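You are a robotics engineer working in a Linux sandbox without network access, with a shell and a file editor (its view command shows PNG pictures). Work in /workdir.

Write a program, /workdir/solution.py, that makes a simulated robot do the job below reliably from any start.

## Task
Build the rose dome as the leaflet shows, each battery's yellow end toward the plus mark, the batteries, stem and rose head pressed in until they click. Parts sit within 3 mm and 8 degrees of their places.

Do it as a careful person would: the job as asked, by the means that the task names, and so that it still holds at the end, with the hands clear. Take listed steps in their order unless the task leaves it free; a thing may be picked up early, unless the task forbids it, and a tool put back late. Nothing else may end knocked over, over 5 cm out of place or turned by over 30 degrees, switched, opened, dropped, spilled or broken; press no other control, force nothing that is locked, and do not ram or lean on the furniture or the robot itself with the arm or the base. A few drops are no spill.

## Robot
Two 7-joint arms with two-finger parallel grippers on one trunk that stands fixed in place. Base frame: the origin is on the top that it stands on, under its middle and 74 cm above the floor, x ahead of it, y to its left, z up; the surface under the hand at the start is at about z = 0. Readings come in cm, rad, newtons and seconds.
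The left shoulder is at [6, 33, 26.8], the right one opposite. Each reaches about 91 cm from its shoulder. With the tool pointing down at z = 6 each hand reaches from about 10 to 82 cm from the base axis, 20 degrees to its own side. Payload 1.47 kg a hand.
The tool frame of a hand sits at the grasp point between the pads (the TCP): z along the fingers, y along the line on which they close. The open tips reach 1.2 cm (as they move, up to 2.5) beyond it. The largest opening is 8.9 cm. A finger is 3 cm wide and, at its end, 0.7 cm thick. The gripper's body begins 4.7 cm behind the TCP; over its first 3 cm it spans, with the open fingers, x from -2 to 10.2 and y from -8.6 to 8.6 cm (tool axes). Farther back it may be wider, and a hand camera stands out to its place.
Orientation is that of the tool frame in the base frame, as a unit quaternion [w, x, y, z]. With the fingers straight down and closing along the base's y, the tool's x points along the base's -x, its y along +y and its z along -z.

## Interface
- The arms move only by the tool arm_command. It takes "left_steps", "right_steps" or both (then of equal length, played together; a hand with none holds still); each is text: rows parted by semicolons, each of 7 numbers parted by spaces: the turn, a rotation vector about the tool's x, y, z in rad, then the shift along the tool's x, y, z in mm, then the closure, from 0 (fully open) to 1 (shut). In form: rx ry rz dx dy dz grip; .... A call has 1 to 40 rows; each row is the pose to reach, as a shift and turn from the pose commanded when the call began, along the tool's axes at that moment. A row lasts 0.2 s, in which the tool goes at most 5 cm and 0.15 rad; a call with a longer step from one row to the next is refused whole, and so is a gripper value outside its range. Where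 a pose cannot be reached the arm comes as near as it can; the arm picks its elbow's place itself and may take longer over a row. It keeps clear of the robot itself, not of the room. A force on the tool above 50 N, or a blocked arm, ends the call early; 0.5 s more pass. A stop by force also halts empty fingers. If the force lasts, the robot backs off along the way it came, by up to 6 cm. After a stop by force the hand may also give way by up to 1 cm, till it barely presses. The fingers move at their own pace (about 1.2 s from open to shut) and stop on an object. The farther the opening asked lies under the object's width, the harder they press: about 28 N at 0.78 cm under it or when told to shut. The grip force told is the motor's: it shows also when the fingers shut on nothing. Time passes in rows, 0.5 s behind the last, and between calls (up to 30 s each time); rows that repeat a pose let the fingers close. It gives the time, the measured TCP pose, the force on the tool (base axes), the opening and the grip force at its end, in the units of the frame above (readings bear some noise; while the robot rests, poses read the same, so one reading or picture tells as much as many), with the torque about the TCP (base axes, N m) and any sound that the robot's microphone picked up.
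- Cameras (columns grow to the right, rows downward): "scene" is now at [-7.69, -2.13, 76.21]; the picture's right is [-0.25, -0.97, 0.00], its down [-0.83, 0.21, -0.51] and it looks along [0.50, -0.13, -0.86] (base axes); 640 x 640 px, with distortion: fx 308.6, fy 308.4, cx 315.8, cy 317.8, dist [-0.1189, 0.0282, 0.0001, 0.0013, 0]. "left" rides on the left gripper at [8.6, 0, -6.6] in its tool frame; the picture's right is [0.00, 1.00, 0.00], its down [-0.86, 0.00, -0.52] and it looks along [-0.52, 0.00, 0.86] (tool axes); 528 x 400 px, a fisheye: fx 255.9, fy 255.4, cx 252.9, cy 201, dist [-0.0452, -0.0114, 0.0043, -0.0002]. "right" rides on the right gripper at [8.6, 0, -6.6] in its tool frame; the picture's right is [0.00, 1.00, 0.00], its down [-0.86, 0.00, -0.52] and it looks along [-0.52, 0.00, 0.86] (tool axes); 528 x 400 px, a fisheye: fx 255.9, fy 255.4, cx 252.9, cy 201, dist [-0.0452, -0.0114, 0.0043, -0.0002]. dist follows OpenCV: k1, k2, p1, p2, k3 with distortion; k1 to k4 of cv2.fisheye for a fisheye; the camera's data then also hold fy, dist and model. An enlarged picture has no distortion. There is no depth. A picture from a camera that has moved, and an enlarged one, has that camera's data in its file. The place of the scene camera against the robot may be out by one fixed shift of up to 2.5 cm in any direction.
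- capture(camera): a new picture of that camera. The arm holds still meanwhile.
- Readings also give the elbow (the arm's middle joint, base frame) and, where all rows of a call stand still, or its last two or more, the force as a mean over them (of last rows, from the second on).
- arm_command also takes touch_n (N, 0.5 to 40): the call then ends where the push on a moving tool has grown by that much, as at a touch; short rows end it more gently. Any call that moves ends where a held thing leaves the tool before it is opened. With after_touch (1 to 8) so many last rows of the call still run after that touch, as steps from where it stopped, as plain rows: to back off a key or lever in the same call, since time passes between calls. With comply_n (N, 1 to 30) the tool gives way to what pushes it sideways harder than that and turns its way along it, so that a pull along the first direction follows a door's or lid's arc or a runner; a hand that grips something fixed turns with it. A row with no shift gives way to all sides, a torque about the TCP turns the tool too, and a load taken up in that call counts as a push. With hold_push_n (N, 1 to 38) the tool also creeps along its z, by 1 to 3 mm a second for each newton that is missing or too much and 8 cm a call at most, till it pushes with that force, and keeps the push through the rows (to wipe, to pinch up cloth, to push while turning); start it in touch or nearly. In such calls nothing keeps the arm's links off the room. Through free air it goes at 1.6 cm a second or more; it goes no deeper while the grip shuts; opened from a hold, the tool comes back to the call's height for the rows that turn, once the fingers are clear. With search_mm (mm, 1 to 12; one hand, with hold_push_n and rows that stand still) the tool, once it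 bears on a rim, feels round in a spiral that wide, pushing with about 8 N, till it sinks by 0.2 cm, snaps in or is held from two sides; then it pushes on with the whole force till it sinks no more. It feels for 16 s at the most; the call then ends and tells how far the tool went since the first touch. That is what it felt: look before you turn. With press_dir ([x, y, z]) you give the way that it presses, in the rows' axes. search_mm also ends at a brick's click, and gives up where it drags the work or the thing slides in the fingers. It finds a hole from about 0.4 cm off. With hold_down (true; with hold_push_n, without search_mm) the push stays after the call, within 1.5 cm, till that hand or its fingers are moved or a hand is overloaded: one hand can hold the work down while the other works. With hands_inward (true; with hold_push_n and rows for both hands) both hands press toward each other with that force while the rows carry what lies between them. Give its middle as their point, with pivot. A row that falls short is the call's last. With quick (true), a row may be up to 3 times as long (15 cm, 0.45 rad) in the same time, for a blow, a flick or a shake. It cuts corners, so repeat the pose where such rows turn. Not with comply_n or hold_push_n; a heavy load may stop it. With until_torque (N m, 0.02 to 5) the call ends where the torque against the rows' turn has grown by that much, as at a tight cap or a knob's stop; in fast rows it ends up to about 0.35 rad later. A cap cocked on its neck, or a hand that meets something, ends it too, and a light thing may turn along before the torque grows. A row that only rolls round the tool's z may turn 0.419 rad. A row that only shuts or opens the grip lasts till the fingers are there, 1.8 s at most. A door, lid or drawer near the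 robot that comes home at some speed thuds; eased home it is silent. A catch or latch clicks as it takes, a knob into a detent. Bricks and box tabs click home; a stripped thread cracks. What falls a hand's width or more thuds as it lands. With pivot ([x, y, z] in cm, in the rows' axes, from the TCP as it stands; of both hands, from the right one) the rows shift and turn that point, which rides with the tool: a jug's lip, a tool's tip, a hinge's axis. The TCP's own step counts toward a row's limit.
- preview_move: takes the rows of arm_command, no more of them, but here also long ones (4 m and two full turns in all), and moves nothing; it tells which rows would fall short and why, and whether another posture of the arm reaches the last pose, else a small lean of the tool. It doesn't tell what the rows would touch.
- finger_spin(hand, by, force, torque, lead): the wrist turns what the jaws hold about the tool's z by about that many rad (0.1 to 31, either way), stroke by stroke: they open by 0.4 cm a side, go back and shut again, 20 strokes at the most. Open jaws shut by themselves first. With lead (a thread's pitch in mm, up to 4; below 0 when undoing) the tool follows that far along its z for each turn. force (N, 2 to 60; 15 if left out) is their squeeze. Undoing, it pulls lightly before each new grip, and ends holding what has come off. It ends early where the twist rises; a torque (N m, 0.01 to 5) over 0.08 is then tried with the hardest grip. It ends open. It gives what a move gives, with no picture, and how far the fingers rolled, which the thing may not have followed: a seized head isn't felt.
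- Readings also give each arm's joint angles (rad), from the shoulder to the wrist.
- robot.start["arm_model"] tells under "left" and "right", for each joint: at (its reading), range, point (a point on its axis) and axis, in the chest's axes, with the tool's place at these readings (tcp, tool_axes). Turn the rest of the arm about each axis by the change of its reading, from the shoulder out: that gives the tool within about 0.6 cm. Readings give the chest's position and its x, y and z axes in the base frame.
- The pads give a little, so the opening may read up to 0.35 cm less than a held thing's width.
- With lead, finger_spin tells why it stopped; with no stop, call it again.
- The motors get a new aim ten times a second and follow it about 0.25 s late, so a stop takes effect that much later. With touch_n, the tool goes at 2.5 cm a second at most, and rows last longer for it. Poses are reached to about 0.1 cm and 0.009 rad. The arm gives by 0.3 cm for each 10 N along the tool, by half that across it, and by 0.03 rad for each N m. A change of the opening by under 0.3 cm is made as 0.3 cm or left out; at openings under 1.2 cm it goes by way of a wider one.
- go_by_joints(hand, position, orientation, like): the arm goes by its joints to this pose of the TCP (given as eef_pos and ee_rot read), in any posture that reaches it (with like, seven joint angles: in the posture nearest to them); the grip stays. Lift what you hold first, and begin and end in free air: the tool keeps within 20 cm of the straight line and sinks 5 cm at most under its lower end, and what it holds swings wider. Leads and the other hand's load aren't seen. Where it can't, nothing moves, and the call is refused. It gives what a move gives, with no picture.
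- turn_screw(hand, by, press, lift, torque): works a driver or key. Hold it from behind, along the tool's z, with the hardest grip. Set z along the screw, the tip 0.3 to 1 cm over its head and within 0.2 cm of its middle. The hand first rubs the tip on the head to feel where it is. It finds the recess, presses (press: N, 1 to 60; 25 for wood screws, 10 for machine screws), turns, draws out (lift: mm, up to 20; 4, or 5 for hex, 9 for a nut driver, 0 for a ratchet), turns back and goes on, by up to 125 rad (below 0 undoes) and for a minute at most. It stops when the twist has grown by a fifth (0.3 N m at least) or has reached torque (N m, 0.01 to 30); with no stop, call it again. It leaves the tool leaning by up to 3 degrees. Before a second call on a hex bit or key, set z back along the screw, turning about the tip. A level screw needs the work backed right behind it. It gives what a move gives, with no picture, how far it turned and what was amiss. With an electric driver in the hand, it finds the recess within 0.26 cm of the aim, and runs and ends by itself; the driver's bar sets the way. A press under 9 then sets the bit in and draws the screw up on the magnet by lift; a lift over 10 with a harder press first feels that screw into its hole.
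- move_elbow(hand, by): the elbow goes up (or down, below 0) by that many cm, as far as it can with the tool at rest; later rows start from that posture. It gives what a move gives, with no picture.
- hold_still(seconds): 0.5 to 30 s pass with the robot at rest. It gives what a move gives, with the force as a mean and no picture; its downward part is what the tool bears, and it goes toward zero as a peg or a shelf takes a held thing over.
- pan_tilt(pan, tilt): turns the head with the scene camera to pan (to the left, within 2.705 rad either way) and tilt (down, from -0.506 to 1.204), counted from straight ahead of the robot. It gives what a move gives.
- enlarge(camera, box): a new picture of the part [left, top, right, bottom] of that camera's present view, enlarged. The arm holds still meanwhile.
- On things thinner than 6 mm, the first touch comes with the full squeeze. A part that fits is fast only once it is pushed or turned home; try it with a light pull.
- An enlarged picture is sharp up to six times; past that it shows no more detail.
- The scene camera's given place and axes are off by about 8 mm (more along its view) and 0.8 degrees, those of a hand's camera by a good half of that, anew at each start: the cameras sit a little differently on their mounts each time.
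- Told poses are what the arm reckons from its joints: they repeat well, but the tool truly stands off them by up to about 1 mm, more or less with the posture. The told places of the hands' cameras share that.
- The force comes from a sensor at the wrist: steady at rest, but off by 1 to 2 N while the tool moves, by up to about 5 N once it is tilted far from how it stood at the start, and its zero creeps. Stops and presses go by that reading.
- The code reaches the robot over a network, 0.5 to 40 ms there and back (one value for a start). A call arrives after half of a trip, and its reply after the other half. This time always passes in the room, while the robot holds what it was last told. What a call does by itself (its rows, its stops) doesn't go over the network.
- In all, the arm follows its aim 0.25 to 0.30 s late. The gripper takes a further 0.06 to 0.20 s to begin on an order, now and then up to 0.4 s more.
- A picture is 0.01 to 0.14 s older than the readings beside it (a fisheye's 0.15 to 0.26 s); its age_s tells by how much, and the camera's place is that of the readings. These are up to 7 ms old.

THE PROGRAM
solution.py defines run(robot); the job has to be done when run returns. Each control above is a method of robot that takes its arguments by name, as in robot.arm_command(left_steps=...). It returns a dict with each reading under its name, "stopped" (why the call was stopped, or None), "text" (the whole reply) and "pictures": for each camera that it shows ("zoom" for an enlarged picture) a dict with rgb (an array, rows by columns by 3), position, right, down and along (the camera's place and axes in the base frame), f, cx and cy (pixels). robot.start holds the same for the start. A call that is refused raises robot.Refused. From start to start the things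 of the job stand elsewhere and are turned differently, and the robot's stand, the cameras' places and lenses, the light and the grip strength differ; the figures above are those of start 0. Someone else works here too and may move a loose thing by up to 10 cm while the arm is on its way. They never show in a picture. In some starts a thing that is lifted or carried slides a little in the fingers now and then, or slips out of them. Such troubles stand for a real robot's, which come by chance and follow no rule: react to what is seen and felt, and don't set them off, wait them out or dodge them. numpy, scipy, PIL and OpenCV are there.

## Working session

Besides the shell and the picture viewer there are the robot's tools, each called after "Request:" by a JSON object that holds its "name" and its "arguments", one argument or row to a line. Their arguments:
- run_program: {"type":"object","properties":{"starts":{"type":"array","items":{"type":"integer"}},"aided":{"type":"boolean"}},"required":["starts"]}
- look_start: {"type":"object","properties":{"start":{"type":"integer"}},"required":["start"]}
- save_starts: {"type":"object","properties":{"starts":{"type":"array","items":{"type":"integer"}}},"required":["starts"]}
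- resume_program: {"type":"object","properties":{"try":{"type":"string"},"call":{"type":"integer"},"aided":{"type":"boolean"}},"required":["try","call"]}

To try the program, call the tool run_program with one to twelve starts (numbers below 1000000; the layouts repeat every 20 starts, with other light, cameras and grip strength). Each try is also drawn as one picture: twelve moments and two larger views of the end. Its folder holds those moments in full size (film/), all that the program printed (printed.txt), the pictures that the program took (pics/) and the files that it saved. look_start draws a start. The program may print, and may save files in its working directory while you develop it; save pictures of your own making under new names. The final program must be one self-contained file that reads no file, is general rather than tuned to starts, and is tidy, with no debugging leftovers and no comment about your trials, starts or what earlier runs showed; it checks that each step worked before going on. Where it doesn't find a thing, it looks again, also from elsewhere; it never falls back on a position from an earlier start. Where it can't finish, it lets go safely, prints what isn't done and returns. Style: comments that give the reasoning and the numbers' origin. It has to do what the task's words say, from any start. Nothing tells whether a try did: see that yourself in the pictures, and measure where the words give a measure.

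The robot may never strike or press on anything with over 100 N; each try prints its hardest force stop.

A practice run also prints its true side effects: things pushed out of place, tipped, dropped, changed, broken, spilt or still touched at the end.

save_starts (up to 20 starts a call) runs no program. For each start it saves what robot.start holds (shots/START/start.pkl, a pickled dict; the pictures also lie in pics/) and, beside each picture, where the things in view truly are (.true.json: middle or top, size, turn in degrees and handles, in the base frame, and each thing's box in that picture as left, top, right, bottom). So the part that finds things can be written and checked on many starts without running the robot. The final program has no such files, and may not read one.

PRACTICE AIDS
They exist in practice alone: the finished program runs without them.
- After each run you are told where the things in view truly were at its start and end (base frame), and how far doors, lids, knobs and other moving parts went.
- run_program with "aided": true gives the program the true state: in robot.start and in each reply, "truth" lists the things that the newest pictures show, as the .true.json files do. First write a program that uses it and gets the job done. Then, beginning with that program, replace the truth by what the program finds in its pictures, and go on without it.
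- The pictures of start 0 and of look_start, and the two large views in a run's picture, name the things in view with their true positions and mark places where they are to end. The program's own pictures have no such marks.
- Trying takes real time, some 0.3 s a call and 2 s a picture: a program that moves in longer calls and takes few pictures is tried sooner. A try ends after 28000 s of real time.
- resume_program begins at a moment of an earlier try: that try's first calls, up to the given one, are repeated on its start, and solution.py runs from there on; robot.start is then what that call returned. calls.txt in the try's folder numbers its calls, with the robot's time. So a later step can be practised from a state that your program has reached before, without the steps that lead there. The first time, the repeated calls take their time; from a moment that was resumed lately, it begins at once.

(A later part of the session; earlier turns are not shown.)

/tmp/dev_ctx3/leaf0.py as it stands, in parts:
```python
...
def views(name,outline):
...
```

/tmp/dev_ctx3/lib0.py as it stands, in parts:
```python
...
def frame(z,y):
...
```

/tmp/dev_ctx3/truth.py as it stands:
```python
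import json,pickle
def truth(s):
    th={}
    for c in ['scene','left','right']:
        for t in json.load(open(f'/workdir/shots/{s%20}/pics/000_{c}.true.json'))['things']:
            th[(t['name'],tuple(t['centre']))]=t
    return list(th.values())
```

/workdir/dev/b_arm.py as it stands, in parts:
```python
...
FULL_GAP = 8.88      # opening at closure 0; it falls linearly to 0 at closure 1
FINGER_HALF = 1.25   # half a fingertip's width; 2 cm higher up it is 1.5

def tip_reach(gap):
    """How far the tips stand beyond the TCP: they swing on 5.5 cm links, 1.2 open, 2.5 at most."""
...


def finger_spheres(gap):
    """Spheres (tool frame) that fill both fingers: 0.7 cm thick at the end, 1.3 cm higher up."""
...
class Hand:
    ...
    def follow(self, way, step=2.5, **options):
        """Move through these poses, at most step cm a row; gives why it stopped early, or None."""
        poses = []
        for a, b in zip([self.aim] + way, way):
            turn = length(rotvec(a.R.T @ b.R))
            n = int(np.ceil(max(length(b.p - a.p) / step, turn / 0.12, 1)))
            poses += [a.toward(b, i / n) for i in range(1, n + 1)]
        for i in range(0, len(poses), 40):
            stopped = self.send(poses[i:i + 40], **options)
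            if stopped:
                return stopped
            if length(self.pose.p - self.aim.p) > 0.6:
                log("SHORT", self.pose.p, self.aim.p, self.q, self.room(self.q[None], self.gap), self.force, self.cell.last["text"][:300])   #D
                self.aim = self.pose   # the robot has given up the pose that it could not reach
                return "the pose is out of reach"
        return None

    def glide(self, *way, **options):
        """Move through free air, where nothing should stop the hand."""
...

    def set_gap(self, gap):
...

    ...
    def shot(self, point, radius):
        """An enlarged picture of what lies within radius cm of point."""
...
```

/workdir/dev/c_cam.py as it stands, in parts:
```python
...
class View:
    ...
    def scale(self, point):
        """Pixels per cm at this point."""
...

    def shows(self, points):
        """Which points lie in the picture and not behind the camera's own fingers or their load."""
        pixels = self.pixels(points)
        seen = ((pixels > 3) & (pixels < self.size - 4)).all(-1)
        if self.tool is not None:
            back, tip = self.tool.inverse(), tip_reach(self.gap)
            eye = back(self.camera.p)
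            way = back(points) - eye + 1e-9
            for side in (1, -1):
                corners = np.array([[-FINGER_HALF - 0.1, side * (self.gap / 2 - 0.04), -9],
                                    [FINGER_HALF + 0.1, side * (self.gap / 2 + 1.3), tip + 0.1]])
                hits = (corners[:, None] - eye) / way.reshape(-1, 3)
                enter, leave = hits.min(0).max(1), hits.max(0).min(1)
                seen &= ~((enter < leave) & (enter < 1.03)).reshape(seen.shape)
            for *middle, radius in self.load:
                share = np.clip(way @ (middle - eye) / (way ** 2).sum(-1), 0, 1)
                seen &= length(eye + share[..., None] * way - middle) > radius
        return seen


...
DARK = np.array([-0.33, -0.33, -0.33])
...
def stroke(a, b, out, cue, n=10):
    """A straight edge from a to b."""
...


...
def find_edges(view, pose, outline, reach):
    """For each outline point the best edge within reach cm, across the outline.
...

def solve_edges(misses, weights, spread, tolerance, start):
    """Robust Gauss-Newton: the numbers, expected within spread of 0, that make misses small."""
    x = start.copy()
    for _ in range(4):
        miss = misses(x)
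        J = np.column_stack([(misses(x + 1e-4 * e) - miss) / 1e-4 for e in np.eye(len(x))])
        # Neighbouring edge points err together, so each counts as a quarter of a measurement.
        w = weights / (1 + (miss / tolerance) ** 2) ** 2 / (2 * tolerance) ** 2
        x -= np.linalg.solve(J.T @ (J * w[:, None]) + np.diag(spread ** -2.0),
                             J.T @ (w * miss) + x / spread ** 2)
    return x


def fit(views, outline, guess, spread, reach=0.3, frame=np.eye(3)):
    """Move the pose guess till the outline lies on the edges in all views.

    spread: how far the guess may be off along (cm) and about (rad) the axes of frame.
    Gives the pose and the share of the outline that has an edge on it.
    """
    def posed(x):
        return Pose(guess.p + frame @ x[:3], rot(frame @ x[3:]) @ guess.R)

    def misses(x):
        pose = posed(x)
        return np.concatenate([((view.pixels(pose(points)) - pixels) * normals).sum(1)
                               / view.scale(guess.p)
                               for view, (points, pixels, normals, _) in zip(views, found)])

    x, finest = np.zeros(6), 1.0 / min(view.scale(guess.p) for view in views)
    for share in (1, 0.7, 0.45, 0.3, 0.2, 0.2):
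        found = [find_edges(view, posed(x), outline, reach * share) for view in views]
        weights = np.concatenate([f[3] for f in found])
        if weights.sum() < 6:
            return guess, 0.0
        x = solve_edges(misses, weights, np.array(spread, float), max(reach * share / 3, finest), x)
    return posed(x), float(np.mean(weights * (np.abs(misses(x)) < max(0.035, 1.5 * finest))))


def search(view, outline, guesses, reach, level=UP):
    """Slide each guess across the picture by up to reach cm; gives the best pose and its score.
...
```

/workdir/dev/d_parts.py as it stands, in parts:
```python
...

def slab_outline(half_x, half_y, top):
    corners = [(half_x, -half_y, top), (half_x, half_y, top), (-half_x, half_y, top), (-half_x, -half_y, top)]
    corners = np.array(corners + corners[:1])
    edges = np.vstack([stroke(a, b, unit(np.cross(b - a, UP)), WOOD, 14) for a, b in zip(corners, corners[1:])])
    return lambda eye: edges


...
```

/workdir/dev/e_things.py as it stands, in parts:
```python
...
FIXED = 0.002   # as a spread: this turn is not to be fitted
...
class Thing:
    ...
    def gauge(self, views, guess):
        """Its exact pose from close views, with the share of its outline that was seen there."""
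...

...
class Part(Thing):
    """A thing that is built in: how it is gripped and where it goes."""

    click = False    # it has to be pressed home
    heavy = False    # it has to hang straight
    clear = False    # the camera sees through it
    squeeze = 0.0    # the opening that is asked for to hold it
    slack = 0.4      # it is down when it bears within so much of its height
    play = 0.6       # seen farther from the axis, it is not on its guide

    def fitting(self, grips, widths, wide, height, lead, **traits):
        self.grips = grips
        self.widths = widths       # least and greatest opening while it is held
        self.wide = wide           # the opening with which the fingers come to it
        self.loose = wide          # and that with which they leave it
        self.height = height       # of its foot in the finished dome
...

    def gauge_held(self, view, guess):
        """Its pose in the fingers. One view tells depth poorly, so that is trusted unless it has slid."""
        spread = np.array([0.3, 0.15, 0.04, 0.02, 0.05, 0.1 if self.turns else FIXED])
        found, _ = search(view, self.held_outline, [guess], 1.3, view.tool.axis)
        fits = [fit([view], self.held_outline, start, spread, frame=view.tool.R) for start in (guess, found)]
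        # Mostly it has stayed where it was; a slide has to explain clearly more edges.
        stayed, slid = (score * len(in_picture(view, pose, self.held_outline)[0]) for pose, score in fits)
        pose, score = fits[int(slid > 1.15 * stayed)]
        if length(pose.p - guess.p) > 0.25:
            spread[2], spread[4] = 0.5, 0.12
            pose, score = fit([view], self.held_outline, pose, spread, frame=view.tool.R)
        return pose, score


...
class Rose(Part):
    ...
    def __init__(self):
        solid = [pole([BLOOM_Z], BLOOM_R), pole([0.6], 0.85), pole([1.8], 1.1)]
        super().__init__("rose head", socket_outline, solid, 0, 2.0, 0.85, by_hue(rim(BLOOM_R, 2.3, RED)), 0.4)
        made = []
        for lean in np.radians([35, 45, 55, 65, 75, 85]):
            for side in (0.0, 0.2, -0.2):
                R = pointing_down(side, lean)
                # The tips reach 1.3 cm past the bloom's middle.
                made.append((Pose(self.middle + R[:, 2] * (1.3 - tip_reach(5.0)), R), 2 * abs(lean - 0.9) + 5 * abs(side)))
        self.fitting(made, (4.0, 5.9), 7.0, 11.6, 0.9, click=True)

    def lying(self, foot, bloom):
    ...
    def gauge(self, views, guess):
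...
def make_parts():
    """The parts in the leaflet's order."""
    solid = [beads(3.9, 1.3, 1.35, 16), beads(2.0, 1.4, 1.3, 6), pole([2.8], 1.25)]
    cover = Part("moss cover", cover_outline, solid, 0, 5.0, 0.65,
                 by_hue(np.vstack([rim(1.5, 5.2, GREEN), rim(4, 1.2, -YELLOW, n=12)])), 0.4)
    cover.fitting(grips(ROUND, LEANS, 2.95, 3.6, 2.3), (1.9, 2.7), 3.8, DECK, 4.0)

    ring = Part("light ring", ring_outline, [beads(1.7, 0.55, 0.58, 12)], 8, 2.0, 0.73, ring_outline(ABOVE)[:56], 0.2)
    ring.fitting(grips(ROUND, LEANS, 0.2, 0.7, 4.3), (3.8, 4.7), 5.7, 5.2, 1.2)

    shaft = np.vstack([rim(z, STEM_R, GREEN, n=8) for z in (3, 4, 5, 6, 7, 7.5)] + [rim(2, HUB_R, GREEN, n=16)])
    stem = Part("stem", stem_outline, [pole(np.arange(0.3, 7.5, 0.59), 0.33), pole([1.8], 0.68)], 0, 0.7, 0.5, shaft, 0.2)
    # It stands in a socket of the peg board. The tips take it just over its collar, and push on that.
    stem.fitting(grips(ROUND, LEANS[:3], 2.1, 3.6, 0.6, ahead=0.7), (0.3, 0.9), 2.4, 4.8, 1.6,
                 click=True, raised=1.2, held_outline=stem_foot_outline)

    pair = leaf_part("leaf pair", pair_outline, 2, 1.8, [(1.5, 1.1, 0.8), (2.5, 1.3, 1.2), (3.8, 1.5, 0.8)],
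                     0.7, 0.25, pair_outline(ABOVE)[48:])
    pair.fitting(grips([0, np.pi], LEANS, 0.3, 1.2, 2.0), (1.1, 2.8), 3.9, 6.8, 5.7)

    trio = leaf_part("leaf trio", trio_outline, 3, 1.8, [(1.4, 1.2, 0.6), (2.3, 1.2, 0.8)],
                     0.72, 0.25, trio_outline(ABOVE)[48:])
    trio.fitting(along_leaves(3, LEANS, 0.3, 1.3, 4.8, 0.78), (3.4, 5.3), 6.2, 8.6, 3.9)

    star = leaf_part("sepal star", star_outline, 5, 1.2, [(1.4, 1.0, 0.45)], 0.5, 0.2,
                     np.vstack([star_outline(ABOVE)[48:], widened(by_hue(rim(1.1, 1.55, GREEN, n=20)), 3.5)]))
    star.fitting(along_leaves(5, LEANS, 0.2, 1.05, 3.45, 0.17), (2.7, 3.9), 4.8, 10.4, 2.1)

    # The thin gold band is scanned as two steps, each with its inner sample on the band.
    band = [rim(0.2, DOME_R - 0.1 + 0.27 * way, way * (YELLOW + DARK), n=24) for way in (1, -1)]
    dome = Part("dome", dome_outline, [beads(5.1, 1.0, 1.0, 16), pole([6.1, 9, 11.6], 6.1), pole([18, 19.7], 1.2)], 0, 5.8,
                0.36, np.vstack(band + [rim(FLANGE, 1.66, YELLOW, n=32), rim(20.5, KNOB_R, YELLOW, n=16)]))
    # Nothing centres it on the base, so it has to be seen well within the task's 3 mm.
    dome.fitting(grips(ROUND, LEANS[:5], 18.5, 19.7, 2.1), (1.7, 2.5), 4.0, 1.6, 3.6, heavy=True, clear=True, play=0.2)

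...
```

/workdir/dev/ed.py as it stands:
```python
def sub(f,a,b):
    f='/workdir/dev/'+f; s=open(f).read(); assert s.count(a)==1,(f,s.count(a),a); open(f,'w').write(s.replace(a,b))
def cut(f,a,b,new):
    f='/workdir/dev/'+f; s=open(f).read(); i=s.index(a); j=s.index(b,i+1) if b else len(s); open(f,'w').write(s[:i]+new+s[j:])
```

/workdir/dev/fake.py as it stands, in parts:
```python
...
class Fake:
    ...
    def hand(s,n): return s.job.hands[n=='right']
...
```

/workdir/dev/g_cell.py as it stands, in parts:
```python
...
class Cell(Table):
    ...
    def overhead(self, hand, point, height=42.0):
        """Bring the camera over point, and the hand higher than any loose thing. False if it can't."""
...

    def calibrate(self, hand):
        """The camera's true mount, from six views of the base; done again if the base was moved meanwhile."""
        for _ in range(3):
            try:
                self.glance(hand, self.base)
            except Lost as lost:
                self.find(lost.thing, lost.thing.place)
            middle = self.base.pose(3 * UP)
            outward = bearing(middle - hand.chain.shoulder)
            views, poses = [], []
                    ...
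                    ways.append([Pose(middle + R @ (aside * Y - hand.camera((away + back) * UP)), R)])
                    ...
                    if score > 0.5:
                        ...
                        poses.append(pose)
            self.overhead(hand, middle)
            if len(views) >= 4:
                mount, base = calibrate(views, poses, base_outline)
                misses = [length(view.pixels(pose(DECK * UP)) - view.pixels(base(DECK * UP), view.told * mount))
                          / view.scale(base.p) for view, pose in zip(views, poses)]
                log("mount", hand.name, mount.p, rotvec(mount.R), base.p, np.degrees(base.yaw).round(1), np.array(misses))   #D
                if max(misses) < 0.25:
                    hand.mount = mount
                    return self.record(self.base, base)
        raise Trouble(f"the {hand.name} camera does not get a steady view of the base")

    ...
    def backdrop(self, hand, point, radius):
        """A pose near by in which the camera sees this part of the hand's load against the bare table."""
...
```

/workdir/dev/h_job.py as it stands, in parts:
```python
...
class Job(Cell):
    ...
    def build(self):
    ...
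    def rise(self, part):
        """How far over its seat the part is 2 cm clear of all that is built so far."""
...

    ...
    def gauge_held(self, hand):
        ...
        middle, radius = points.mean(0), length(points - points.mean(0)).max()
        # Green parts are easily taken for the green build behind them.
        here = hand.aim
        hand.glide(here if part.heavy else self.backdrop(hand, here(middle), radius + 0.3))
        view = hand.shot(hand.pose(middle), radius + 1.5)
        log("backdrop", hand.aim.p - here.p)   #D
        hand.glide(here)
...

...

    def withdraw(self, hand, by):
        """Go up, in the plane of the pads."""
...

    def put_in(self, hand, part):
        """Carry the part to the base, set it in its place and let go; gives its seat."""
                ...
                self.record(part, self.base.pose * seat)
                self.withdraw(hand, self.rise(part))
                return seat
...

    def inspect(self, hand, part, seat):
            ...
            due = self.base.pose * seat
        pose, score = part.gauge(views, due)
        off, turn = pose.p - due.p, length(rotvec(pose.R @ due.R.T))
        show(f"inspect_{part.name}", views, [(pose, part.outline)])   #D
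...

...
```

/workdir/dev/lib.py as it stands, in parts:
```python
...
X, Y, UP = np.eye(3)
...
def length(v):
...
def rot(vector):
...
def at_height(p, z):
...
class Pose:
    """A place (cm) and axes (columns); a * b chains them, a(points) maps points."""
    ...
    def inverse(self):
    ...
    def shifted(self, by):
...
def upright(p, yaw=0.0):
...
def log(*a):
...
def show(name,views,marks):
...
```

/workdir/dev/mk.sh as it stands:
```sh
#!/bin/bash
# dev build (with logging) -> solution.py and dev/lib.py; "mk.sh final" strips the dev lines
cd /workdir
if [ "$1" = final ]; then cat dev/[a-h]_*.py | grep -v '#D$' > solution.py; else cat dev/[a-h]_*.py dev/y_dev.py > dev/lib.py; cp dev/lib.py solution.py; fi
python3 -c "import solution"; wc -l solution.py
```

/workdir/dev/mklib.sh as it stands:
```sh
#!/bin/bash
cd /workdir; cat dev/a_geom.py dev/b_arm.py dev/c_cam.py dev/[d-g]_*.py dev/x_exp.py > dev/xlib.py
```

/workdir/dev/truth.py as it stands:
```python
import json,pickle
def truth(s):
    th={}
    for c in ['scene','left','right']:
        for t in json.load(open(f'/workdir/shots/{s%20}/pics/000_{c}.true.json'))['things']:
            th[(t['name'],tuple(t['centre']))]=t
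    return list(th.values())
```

```bash
cd /workdir && export OMP_NUM_THREADS=1 && python3 - <<'E'
import sys; sys.path.insert(0,'dev')
from ed import *
# --- cameras
sub('c_cam.py','''def solve_edges(''','''def beside(view, pose, edges, camera=None):
    """How far (cm) an outline's points lie beside the edges that were found for them."""
    points, pixels, normals, _ = edges
    return ((view.pixels(pose(points), camera) - pixels) * normals).sum(1) / view.scale(pose.p)


def solve_edges(''')
cut('c_cam.py','''        pose = posed(x)
        return np.concatenate([((view.pixels(pose(points))''','''    x, finest =''','''        return np.concatenate([beside(view, posed(x), edges) for view, edges in zip(views, found)])

''')
cut('c_cam.py','def calibrate(',None,'''def calibrate(views, found, guess, tool):
    """The camera's true pose in its told frame; gives that mount and the thing's pose.

    All views but the last show one thing that stands on the table near the pose guess, the last
    one shows the hand's own fingertips with the tool at tool. found: their edges in each view.
    """
    def unpack(x):
        return Pose(x[:3], rot(x[3:6])), upright(at_height(guess.p, 0) + x[6:9], guess.yaw + x[9])

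    def misses(x):
        mount, pose = unpack(x)
        return np.concatenate([beside(view, tool if view is views[-1] else pose, edges, view.told * mount)
                               for view, edges in zip(views, found)])

    # A mount is off by about 5 mm and half a degree; the arm knows the table's height to 1 mm.
    spread = np.array([0.5, 0.5, 0.5, 0.01, 0.01, 0.01, 2, 2, 0.03, 0.2])
    # The arm's own errors don't enter the view of the fingertips, so that counts for much more.
    weights = np.concatenate([edges[3] for edges in found[:-1]] + [25 * found[-1][3]])
    x = np.zeros(10)
    for tolerance in (1.0, 0.3, 0.1):
        x = solve_edges(misses, weights, spread, tolerance, x)
    return unpack(x)


''')
sub('d_parts.py','''def slab_outline(''','''def tips_outline(gap):
    """The ends and outer edges of the hand's own fingers, in the tool frame."""
    tip, outer = tip_reach(gap), gap / 2 + 0.7
    rows = np.vstack([stroke((FINGER_HALF, outer - 0.4, tip), (FINGER_HALF, outer, tip), UP, DARK, 8),
                      stroke((FINGER_HALF, outer, tip), (FINGER_HALF, outer, tip - 1.5), Y, DARK, 8)])
    return lambda eye: np.vstack([rows, rows * ([1, -1, 1] * 3 + [1] * 3)])


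def slab_outline(''')
sub('b_arm.py',"FINGER_HALF = 1.25 ","FINGER_HALF = 1.35 ")
sub('c_cam.py','''[[-FINGER_HALF - 0.1, side * (self.gap / 2 - 0.04), -9],
                                    [FINGER_HALF + 0.1, side * (self.gap / 2 + 1.3), tip + 0.1]]''','''[[-FINGER_HALF, side * (self.gap / 2 - 0.04), -9],
                                    [FINGER_HALF, side * (self.gap / 2 + 1.3), tip + 0.1]]''')
cut('g_cell.py','''            self.overhead(hand, middle)
            if len(views) >= 4:''','''                misses = [length(''','''            self.overhead(hand, middle)
            if len(views) >= 4:
                found = [find_edges(view, pose, base_outline, 0.06) for view, pose in zip(views, poses)]
                hand.camera.p = np.mean([view.tool.inverse()(view.told.p) for view in views], 0)
                tips, edges, tool = self.own_fingers(hand)
                mount, base = calibrate(views + [tips], found + [edges], poses[0], tool)
                m0, _ = calibrate(views + [tips], found + [(*edges[:3], 0 * edges[3])], poses[0], tool)   #D
                log("tips", hand.name, edges[3].mean().round(2), "free", [round(float(beside(tips, tool, edges, tips.told * m0)[i].mean()), 3) for i in (np.r_[0:8, 16:24], np.r_[8:16], np.r_[24:32])], m0.p)   #D
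''')
sub('g_cell.py','''    def calibrate(self, hand):
        """The camera's true mount, from six views of the base; done again''','''    def own_fingers(self, hand):
        """A view of the fingertips, their edges in it, and the tool's pose that goes with the told camera."""
        hand.set_gap(1.5)
        view, outline = hand.shot(hand.pose(2 * UP), 3.0), tips_outline(hand.gap)
        view.tool = None   # so that the fingers don't count as hiding themselves
        tool = view.told * hand.camera.inverse()
        seen, _ = fit([view], outline, search(view, outline, [tool], 1.8, view.camera.axis)[0], [0.5] * 3 + [0.02] * 3)
        show("tips", view, [(seen, outline)])   #D
        return view, find_edges(view, seen, outline, 0.06), tool

    def calibrate(self, hand):
        """The camera's true mount, from six views of the base; done again''')
# --- inspection, withdrawal
sub('e_things.py','''    clear = False    # the camera sees through it
''','''    clear = False    # the camera sees through it
    green = False    # it is hard to tell from the green build behind it
''')
sub('e_things.py','''    def gauge_held(self, view, guess):
        """Its pose in the fingers. One''','''    def gauge_built(self, views, due):
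        """Its pose in the build. Green on green, any edge counts; clutter alone then scores under 0.3."""
        if self.green:
            pose, score = fit(views, lambda eye: self.outline(eye) * ([1] * 9 + [0] * 3), due,
                              [0.15, 0.15, 0.2, FIXED, FIXED, 0.08 if self.turns else FIXED])
            if score > 0.42:
                return pose, score
        return self.gauge(views, due)

    def gauge_held(self, view, guess):
        """Its pose in the fingers. One''')
sub('e_things.py','''11.6, 0.9, click=True)
''','''11.6, 0.9, click=True, green=True)
''')
sub('e_things.py','''    def gauge_held(self, view, guess):
        """Squeezed,''','''    gauge_built = gauge

    def gauge_held(self, view, guess):
        """Squeezed,''')
sub('e_things.py','click=True, raised=1.2,','click=True, green=True, raised=1.2,')
sub('e_things.py','3.9, 6.8, 5.7)','3.9, 6.8, 5.7, green=True)')
sub('e_things.py','6.2, 8.6, 3.9)','6.2, 8.6, 3.9, green=True)')
sub('e_things.py','4.8, 10.4, 2.1)','4.8, 10.4, 2.1, green=True)')
sub('h_job.py','''        pose, score = part.gauge(views, due)
''','''        pose, score = part.gauge_built(views, due)
''')
sub('h_job.py','''        # Green parts are easily taken for the green build behind them.
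        here = hand.aim
        hand.glide(here if part.heavy else self.backdrop(hand, here(middle), radius + 0.3))
''','''        here = hand.aim
        if part.green:
            hand.follow([self.backdrop(hand, here(middle), radius + 0.3)])
''')
cut('h_job.py','''    def withdraw(''','''    def put_in(''','''    def withdraw(self, hand, part):
        """Go up in the plane of the pads, till the fingers are 2 cm over the build with the part on it."""
        clear = max(part.height + self.rise(part), part.height + part.top + 2)
        across = hand.aim.R[:, 1]
        way = UP - across * across[2]
        lowest = hand.aim(finger_spheres(hand.gap)[:, :3])[:, 2].min() - 0.35
        hand.glide(hand.aim.shifted((clear - lowest) * way / way[2]), step=1.5)

''')
sub('h_job.py','self.withdraw(hand, self.rise(part))','self.withdraw(hand, part)')
sub('b_arm.py','''self.cell.last["text"][:300])''','''[l for l in self.cell.last["text"].split("\\n") if not l.startswith(("left_","right_","chest","head"))])''')
E
dev/mk.sh; python3 dev/fake.py 3; tail -3 /tmp/fake3.txt
cat > dev/sum.py <<'E'
# one line per part of each run: python3 dev/sum.py runs/032*
import sys,re
for d in sys.argv[1:]:
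    print('##',d.split('/')[-1]); line=''
    def br(l,k=0): return re.sub(r'\s+',' ',re.findall(r'\[([^]]*)\]',l)[k]).strip().replace('0.','.')
    for l in open(d+'/log.txt'):
        w=l.split()
        if not w: continue
        sc=re.search(r'score (\S+)',l); sc=sc and sc.group(1)[-3:]
        if w[0]=='=====':
            if line: print(line)
            line=w[-2]+':'
        elif w[0]=='tips': line+=' '+l.strip()
        elif w[0]=='gauge': line+=f' g{sc}'
        elif w[0]=='closed': line+=' c'+w[1]
        elif w[0]=='glance' and w[1]=='base' and line and not line.startswith(' '): line+=' '+w[2][0].upper()
        elif w[0]=='base': line+=f' b{sc}z{br(l).split()[2]}'
        elif w[0]=='held': line+=f' h[{br(l)}]{sc}'
        elif w[0]=='lowered': line+=' v'+br(l).split()[2]
        elif w[0]=='SEARCH': line+=f' S[{br(l)}]'
        elif w[0]=='press': F=br(l,1).split()[2]; line=re.sub(r' p[-\d.]+$','',line)+' p'+F
        elif w[0]=='HEARD': line+=' *'+w[1]
        elif w[0]=='inspect': line+=f' i[{br(l)}]t{w[-3]} {sc}'
        elif w[0] in('TROUBLE','GAVE','FIND','MAKE','END','MOVED'): line+=' <'+re.sub(r'\s+',' ',l.strip())[:110]+'>'
        elif w[0] in('SHORT','TRAVEL','refused') or w[0]=='STOP' and 'it sank' not in l: line+=' !'+w[0]
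    print(line)
E
python3 dev/sum.py runs/031_start8
```

```text
2029 solution.py
closed 0.6 0.0 off [0. 0. 0.] F [0. 0. 0.]
glance base left [42.8  1.6  0. ] missing []
lowered [ 0.   0.  -0.5] F [0. 0. 0.] M [0.0, 0.0, 0.0] 0.6
## 031_start8
battery: g.84 c1.44 L b.88z-.02 h[-.13 -.13 -.].72 v.52 p11.9 *snap p7.6 i[-.08 .03 .17]t0.4 .67
battery: g.73 c1.44 R b.75z.01 h[-.24 -.02 .].86 v.45 p6.8 *snap p5.2 i[-.02 -.04 -.05]t0.6 .58
cover: g.73 c2.48 L b.88z-.03 h[.02 -.01 .01].86 v-.1 i[-.01 -.02 -.04]t0.0 .65
ring: g.00 c4.55 R b.70z-.03 h[-.13 -.05 .].62 v1.01 S[-.23 -. -.32] v-.33 i[-.22 -.05 -.02]t0.2 .96
stem: g.91 c0.59 L b.63z-.23 h[-.05 .05 .].86 v.27 p15.5 *snap p19.8 i[.09 -. 1.36]t0.0 .40 <TROUBLE stem it sits 1.4 cm and 0 degrees off its place>
stem: <TROUBLE stem the stem is gone from where it was> <FIND stem>
stem: <MOVED stem [51.64 33.79 1.2 ] [49.44 31.79 1.2 ]> g.11 <TROUBLE stem from close by it is not where it was seen>
stem: g.10 <TROUBLE stem from close by it is not where it was seen>
stem: g.13 <TROUBLE stem from close by it is not where it was seen> <GAVE UP the stem would not go in> <END 539.2>Traceback (most recent call last):
  File "/workdir/dev/fake.py", line 53, in <module>
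    try: j.build_in(p); out.append([h for h in j.hands if h.pose.p[0]>0][0].name[0])
         ~~~~~~~~~~^^^
  File "/workdir/dev/lib.py", line 1668, in build_in
    self.inspect(hand, part, seat)
    ~~~~~~~~~~~~^^^^^^^^^^^^^^^^^^
  File "/workdir/dev/lib.py", line 1949, in inspect
    pose, score = part.gauge_built(views, due)
                  ~~~~~~~~~~~~~~~~^^^^^^^^^^^^
  File "/workdir/dev/lib.py", line 1172, in gauge_built
    pose, score = fit(views, lambda eye: self.outline(eye) * ([1] * 9 + [0] * 3), due,
                  ~~~^^^^^^^^^^^^^^^^^^^^^^^^^^^^^^^^^^^^^^^^^^^^^^^^^^^^^^^^^^^^^^^^^
                      [0.15, 0.15, 0.2, FIXED, FIXED, 0.08 if self.turns else FIXED])
                      ^^^^^^^^^^^^^^^^^^^^^^^^^^^^^^^^^^^^^^^^^^^^^^^^^^^^^^^^^^^^^^^
  File "/workdir/dev/lib.py", line 729, in fit
    x, finest = np.zeros(6), 1.0 / min(view.scale(guess.p) for view in views)
                                   ~~~^^^^^^^^^^^^^^^^^^^^^^^^^^^^^^^^^^^^^^^
  File "/workdir/dev/lib.py", line 729, in <genexpr>
    x, finest = np.zeros(6), 1.0 / min(view.scale(guess.p) for view in views)
                                       ^^^^^^^^^^
AttributeError: 'V' object has no attribute 'scale'
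```

```bash
cd /workdir && export OMP_NUM_THREADS=1 && cat dev/fake.py | cut -c1-220 | sed -n 20,60p
```

```text
def setup(n):
    r=Fake(n); j=Job(r); r.job=j; r.part=None; bats=[0,1]
    for t in truth(n):
        nm=t['name'].split()[-1]; c=np.array(t['centre']); y=np.radians(t['yaw']); z=t['foot_top_z'][0]
        if nm=='block': continue
        th=j.parts[bats.pop(0)] if nm=='battery' else next(x for x in j.things if x.name.split()[-1]==nm)
        if nm=='trio': c=c-.55*heading(y)
        if nm=='leaflet': c=c-9.65*heading(y+np.pi/2); y+=np.pi/2
        th.pose=upright(at_height(c,z),y)
        if nm=='head': th.pose=ROSE[n](j)
    return r,j
V=lambda n:[load(f'/workdir/sv/{n}/w{k}.pkl') for k in range(7)]
def rose(n):
    def f(j):
        t=next(t for t in truth(n) if t['name'].endswith('head')); c=np.array(t['centre']); vs=V(n); v=min([v for v in vs if v.shows(c)],key=lambda v:length((v.camera.p-c)[:2]))
        j.rose.pose=None; assert j.spot(j.rose,[v],c,5); P=j.rose.pose; d=heading(bearing(P.axis))*np.sin(np.radians(t['tilt']))+UP*np.cos(np.radians(t['tilt']))
        return j.rose.lying(c-3.15*d,c+1.05*d)
    return f
ROSE={n:rose(n) for n in range(20)}
if __name__=='__main__':
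  Hand.shot=lambda s,p,r:type('V',(),{})(); Job.refresh=lambda s,v:[]; Job.gauge_base=lambda s,v:None; Job.gauge_held=lambda s,h:None; lib.show=lambda *a:None
  tk=Job.take
  def take(s,p,e): s.robot.part=p; return tk(s,p,e)
  Job.take=take
  Thing.gauge=Rose.gauge=lambda s,v,g:(g,1.0); Job.press=lambda s,h,c:True
  for n in map(int,sys.argv[1:]):
    lib._log[0]=open(f'/tmp/fake{n}.txt','w'); r,j=setup(n); t0=time.time(); out=[]
    for t in j.things:
        if t.pose is None and t not in j.boards: out.append('no '+t.name); v=V(n); j.spot(t,v)
    for h in j.hands: h.follow([Pose(at_height(h.aim.p,38),h.aim.R)])
    j.blind=False
    for p in j.parts:
        log('=====',p.name)
        try: j.build_in(p); out.append([h for h in j.hands if h.pose.p[0]>0][0].name[0])
        except Trouble as e:
            out.append(f'[{p.name}: {e}]'); 
            for h in j.hands: h.part=None
            p.seat=j.free_seats(p)[0]; p.pose=j.base.pose*p.seat
            for h in j.hands:
                if h.pose.p[2]<28: h.follow([h.aim.shifted(8*UP)])
    print(n,'%.0fs'%(time.time()-t0),r.joint,r.calls,*out,flush=True)
```

```bash
cd /workdir && export OMP_NUM_THREADS=1 && sed -i 's/Thing.gauge=Rose.gauge=lambda/Thing.gauge=Rose.gauge=Part.gauge_built=Rose.gauge_built=lambda/' dev/fake.py && python3 - <<'E'
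import sys; sys.path.insert(0,'dev')
from ed import *
sub('e_things.py','(3.8, 4.7), 5.7','(3.8, 4.9), 5.8')
E
dev/mk.sh; python3 dev/fake.py 3
```

```text
2029 solution.py
3 21s 106 157 l l l l l r l l l r l
```

Request:
{"name": "run_program", "arguments": {
  "starts": [3,5,7,8,12,13]
}}

```text
start 3: the program ran to its end; ended at 1545 s after 1097 calls; force stops 0; side effects: none; picture: runs/032_start3/film.png
truly, at the start (base frame, cm): marble dome base middle [42.8, 1.6, 3.2], turned 41.0 degrees; moss cover middle [11.3, -12.4, 2.0], turned 71.0 degrees; light ring middle [64.5, 31.7, 0.6], turned 3.0 degrees; large leaf pair middle [9.4, 13.4, 0.9], turned 48.0 degrees; small leaf trio middle [33.8, 56.5, 0.9], turned 41.0 degrees; sepal star middle [45.1, 18.6, 0.6], turned -162.0 degrees; clear dome middle [45.4, -23.5, 10.4], turned 5.0 degrees; satin bow middle [30.3, -19.8, 1.4], turned 59.0 degrees; battery middle [22.0, -8.4, 0.7], turned 127.0 degrees; battery middle [28.2, -7.0, 0.7], turned 64.0 degrees; rose stem middle [47.8, 44.0, 5.1], turned -90.0 degrees; silk rose head middle [31.9, 17.7, 2.2], turned 167.0 degrees; battery rest middle [26.5, 21.2, 0.6], turned -95.0 degrees; leaflet middle [68.2, -4.4, 13.3], turned -90.0 degrees; peg board middle [43.8, 35.5, 1.4], turned -90.0 degrees
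truly, at the end (base frame, cm): marble dome base middle [42.1, 1.5, 3.2], turned 41.0 degrees; moss cover middle [42.2, 1.5, 4.4], turned 62.0 degrees; light ring middle [42.3, 1.5, 5.8], turned 130.0 degrees; large leaf pair middle [42.2, 1.6, 7.8], turned 40.0 degrees; small leaf trio middle [42.2, 0.9, 9.5], turned -80.0 degrees; sepal star middle [42.0, 1.4, 11.0], turned -176.0 degrees; clear dome middle [45.5, -22.9, 10.4], turned 6.0 degrees; satin bow middle [30.3, -19.8, 1.4], turned 59.0 degrees; battery middle [44.0, -0.7, 3.5], turned 41.0 degrees; battery middle [40.3, 3.7, 3.5], turned 40.0 degrees; rose stem middle [42.1, 1.5, 8.7], turned 176.0 degrees; silk rose head middle [42.2, 1.6, 14.7], turned 24.0 degrees
light ring: the fingers closed to 0.0 cm, which is not its width
dome: the base is gone from where it was
dome: the base is gone from where it was
dome: the base is gone from where it was
dome: the base is gone from where it was
dome: the base is gone from where it was
Stopped: the dome would not go in. Not built in: dome, bow.

start 5: the program ran to its end; ended at 920 s after 689 calls; force stops 0; side effects: none; picture: runs/032_start5/film.png
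truly, at the start (base frame, cm): marble dome base middle [38.6, -12.0, 3.2], turned -7.0 degrees; moss cover middle [20.1, -19.7, 2.0], turned -148.0 degrees; light ring middle [22.4, -0.5, 0.6], turned -76.0 degrees; large leaf pair middle [30.7, 30.4, 0.9], turned 85.0 degrees; small leaf trio middle [44.0, 38.1, 1.9], turned -176.0 degrees; sepal star middle [8.4, 14.2, 0.6], turned 98.0 degrees; clear dome middle [44.5, -35.6, 10.4], turned 102.0 degrees; satin bow middle [28.9, -34.9, 1.4], turned -120.0 degrees; battery middle [40.7, 4.4, 0.7], turned 104.0 degrees; battery middle [11.7, -0.9, 0.7], turned 143.0 degrees; rose stem middle [48.3, 42.4, 5.1], turned -87.0 degrees; silk rose head middle [21.6, 15.7, 3.2], turned -121.0 degrees; leaflet middle [60.7, -2.0, 13.3], turned -90.0 degrees; battery rest middle [22.1, 15.6, 0.6], turned -86.0 degrees; peg board middle [44.7, 33.7, 1.4], turned -87.0 degrees
truly, at the end (base frame, cm): marble dome base middle [38.3, -11.9, 3.2], turned -8.0 degrees; moss cover middle [38.3, -11.9, 4.4], turned -178.0 degrees; light ring middle [38.3, -12.0, 5.8], turned -52.0 degrees; large leaf pair middle [38.2, -11.8, 7.8], turned -11.0 degrees; small leaf trio middle [38.1, -11.3, 9.5], turned 110.0 degrees; sepal star middle [38.4, -11.9, 11.0], turned -7.0 degrees; clear dome middle [44.5, -35.6, 10.4], turned 102.0 degrees; satin bow middle [28.9, -34.9, 1.4], turned -120.0 degrees; battery middle [37.9, -14.7, 3.4], turned -7.0 degrees; battery middle [38.6, -9.0, 3.6], turned -8.0 degrees; rose stem middle [38.3, -11.9, 8.7], turned 130.0 degrees; silk rose head middle [38.2, -12.0, 14.7], turned -161.0 degrees
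battery: the fingers closed to 0.0 cm, which is not its width
leaf trio: the fingers met something on their way down
rose head: the rose head is gone from where it was
rose head: it sits 0.7 cm and 0 degrees off its place
rose head: the rose head is gone from where it was
Stopped: the rose head is nowhere to be seen. Not built in: rose head, dome, bow.

start 7: the program ran to its end; ended at 988 s after 729 calls; force stops 0; side effects: none; picture: runs/032_start7/film.png
truly, at the start (base frame, cm): marble dome base middle [35.3, -5.9, 3.2], turned -105.0 degrees; moss cover middle [24.0, -24.3, 2.0], turned 170.0 degrees; light ring middle [49.3, -14.1, 0.6], turned -114.0 degrees; large leaf pair middle [37.8, 35.4, 1.9], turned 38.0 degrees; small leaf trio middle [19.1, 0.2, 1.7], turned 66.0 degrees; sepal star middle [32.6, 11.4, 0.6], turned 79.0 degrees; clear dome middle [46.1, -28.0, 10.4], turned -1.0 degrees; satin bow middle [29.9, -40.0, 1.4], turned -153.0 degrees; battery middle [35.4, -21.6, 0.7], turned -40.0 degrees; battery middle [61.9, 25.4, 0.7], turned 120.0 degrees; rose stem middle [47.8, 34.0, 5.1], turned -90.0 degrees; silk rose head middle [23.4, 20.9, 2.0], turned -109.0 degrees; peg board middle [43.8, 25.5, 1.4], turned -90.0 degrees; leaflet middle [66.3, -3.3, 13.3], turned -87.0 degrees; battery rest middle [16.1, -0.3, 0.6], turned -87.0 degrees
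truly, at the end (base frame, cm): marble dome base middle [35.0, -5.5, 3.2], turned -103.0 degrees; moss cover middle [35.1, -5.5, 4.4], turned -155.0 degrees; light ring middle [35.1, -5.5, 5.8], turned -149.0 degrees; large leaf pair middle [34.9, -5.5, 7.8], turned 76.0 degrees; small leaf trio middle [35.6, -5.4, 9.5], turned 15.0 degrees; sepal star middle [35.0, -5.4, 11.0], turned 113.0 degrees; clear dome middle [46.1, -28.0, 10.4], turned -1.0 degrees; satin bow middle [29.9, -40.0, 1.4], turned -153.0 degrees; battery middle [37.8, -6.2, 3.6], turned -104.0 degrees; battery middle [32.2, -4.8, 3.5], turned -104.0 degrees; rose stem middle [35.0, -5.5, 8.7], turned 147.0 degrees; silk rose head middle [34.9, -5.5, 14.7], turned 107.0 degrees
battery: the fingers closed to 0.0 cm, which is not its width
leaf pair: the leaf pair is gone from where it was
rose head: it sits 1.1 cm and 0 degrees off its place
rose head: the rose head is gone from where it was
Stopped: the rose head is nowhere to be seen. Not built in: rose head, dome, bow.

start 8: the program ran to its end; ended at 896 s after 642 calls; force stops 0; side effects: none; picture: runs/032_start8/film.png
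truly, at the start (base frame, cm): marble dome base middle [37.1, 5.6, 3.2], turned 0.0 degrees; moss cover middle [15.7, -17.6, 2.0], turned 173.0 degrees; light ring middle [31.1, 31.8, 0.6], turned -12.0 degrees; large leaf pair middle [28.6, 39.5, 0.9], turned -180.0 degrees; small leaf trio middle [50.3, 33.0, 1.9], turned 12.0 degrees; sepal star middle [28.0, 19.5, 0.6], turned -150.0 degrees; clear dome middle [47.0, -32.9, 10.4], turned 84.0 degrees; satin bow middle [30.9, -27.7, 1.4], turned -34.0 degrees; battery middle [22.7, -2.4, 0.7], turned 111.0 degrees; battery middle [26.7, 25.3, 0.7], turned -167.0 degrees; rose stem middle [50.0, 43.4, 5.1], turned -95.0 degrees; silk rose head middle [8.7, 12.0, 2.0], turned 88.0 degrees; peg board middle [45.2, 35.4, 1.4], turned -95.0 degrees; leaflet middle [58.4, 0.0, 13.3], turned -90.0 degrees; battery rest middle [16.8, 9.5, 0.6], turned -60.0 degrees
truly, at the end (base frame, cm): marble dome base middle [36.9, 5.4, 3.2], turned 0.0 degrees; moss cover middle [36.9, 5.5, 4.4], turned -143.0 degrees; light ring middle [36.8, 5.5, 5.8], turned 135.0 degrees; large leaf pair middle [36.9, 5.4, 7.8], turned 179.0 degrees; small leaf trio middle [36.6, 4.9, 9.5], turned -121.0 degrees; sepal star middle [36.7, 5.6, 11.0], turned 142.0 degrees; clear dome middle [47.0, -32.9, 10.4], turned 84.0 degrees; satin bow middle [30.9, -27.7, 1.4], turned -34.0 degrees; battery middle [36.9, 2.6, 3.5], turned 0.0 degrees; battery middle [36.9, 8.3, 3.5], turned 1.0 degrees; rose stem middle [36.9, 5.4, 8.7], turned -141.0 degrees; silk rose head middle [36.8, 5.4, 14.7], turned 167.0 degrees
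light ring: the fingers closed to 0.0 cm, which is not its width
rose head: it sits 1.2 cm and 0 degrees off its place
rose head: the rose head is gone from where it was
Stopped: the rose head is nowhere to be seen. Not built in: rose head, dome, bow.

start 12: the program ran to its end; ended at 522 s after 360 calls; force stops 0; side effects: none; picture: runs/032_start12/film.png
truly, at the start (base frame, cm): marble dome base middle [23.3, -11.5, 3.2], turned -33.0 degrees; moss cover middle [28.0, -29.6, 2.0], turned 85.0 degrees; light ring middle [52.2, 5.1, 0.6], turned 32.0 degrees; large leaf pair middle [43.2, 26.8, 1.9], turned -110.0 degrees; small leaf trio middle [39.5, 9.9, 0.9], turned -174.0 degrees; sepal star middle [40.8, -6.4, 0.6], turned -170.0 degrees; clear dome middle [43.8, -21.6, 10.4], turned 104.0 degrees; satin bow middle [18.9, -43.7, 1.4], turned 53.0 degrees; battery middle [17.5, 4.8, 0.7], turned 174.0 degrees; battery middle [36.1, 4.0, 0.7], turned -179.0 degrees; rose stem middle [50.1, 38.5, 5.1], turned -79.0 degrees; silk rose head middle [28.9, 28.4, 2.0], turned 141.0 degrees; peg board middle [47.8, 29.4, 1.4], turned -79.0 degrees; battery rest middle [28.3, 9.5, 0.6], turned -90.0 degrees; leaflet middle [67.5, -9.4, 13.3], turned -92.0 degrees
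truly, at the end (base frame, cm): marble dome base middle [23.3, -11.5, 3.2], turned -33.0 degrees; moss cover middle [28.0, -29.6, 2.0], turned 85.0 degrees; light ring middle [52.2, 5.1, 0.6], turned 32.0 degrees; large leaf pair middle [43.2, 26.8, 1.9], turned -110.0 degrees; small leaf trio middle [39.5, 9.9, 0.9], turned -174.0 degrees; sepal star middle [40.8, -6.4, 0.6], turned -170.0 degrees; clear dome middle [43.8, -21.6, 10.4], turned 104.0 degrees; satin bow middle [18.9, -43.7, 1.4], turned 53.0 degrees; battery middle [24.9, -9.1, 3.5], turned -33.0 degrees; battery middle [21.7, -13.9, 3.6], turned -33.0 degrees; rose stem middle [50.1, 38.5, 5.1], turned -79.0 degrees; silk rose head middle [28.9, 28.4, 2.0], turned 141.0 degrees
battery: the left hand was stopped on its way: the pose is out of reach
battery: the left hand was stopped on its way: the pose is out of reach
battery: the left hand was stopped on its way: the pose is out of reach
battery: the battery is gone from where it was
Stopped: the battery is nowhere to be seen. Not built in: battery, moss cover, light ring, stem, leaf pair, leaf trio, sepal star, rose head, dome, bow.

start 13: the program ran to its end; ended at 1015 s after 772 calls; force stops 0; side effects: none; picture: runs/032_start13/film.png
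truly, at the start (base frame, cm): marble dome base middle [36.9, -10.9, 3.2], turned 173.0 degrees; moss cover middle [11.8, -13.3, 2.0], turned 29.0 degrees; light ring middle [55.3, 23.8, 0.6], turned 51.0 degrees; large leaf pair middle [24.6, 38.0, 0.9], turned 131.0 degrees; small leaf trio middle [30.1, 26.6, 1.9], turned -60.0 degrees; sepal star middle [63.7, 31.2, 0.6], turned 20.0 degrees; clear dome middle [56.5, -32.5, 10.4], turned 104.0 degrees; satin bow middle [37.5, -38.4, 1.4], turned 18.0 degrees; battery middle [23.2, -9.9, 0.7], turned -36.0 degrees; battery middle [26.3, 6.6, 0.7], turned -41.0 degrees; rose stem middle [43.6, 41.2, 5.1], turned -101.0 degrees; silk rose head middle [50.3, 13.3, 2.0], turned 109.0 degrees; battery rest middle [28.3, 14.5, 0.6], turned -90.0 degrees; peg board middle [38.0, 33.7, 1.4], turned -101.0 degrees; leaflet middle [66.6, -2.3, 13.3], turned -92.0 degrees
truly, at the end (base frame, cm): marble dome base middle [36.6, -10.8, 3.2], turned 172.0 degrees; moss cover middle [36.7, -10.8, 4.4], turned 156.0 degrees; light ring middle [36.6, -10.8, 5.8], turned -98.0 degrees; large leaf pair middle [36.7, -10.9, 7.8], turned 171.0 degrees; small leaf trio middle [36.8, -11.4, 9.5], turned -70.0 degrees; sepal star middle [36.6, -11.0, 11.0], turned -115.0 degrees; clear dome middle [56.5, -32.5, 10.4], turned 105.0 degrees; satin bow middle [37.5, -38.4, 1.4], turned 18.0 degrees; battery middle [37.0, -7.9, 3.5], turned 172.0 degrees; battery middle [36.2, -13.7, 3.5], turned 172.0 degrees; rose stem middle [36.6, -10.8, 8.7], turned 132.0 degrees; silk rose head middle [36.8, -10.8, 14.7], turned -62.0 degrees
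dome: the base is gone from where it was
dome: the base is gone from where it was
dome: the base is gone from where it was
Stopped: the base is nowhere to be seen. Not built in: dome, bow.
```

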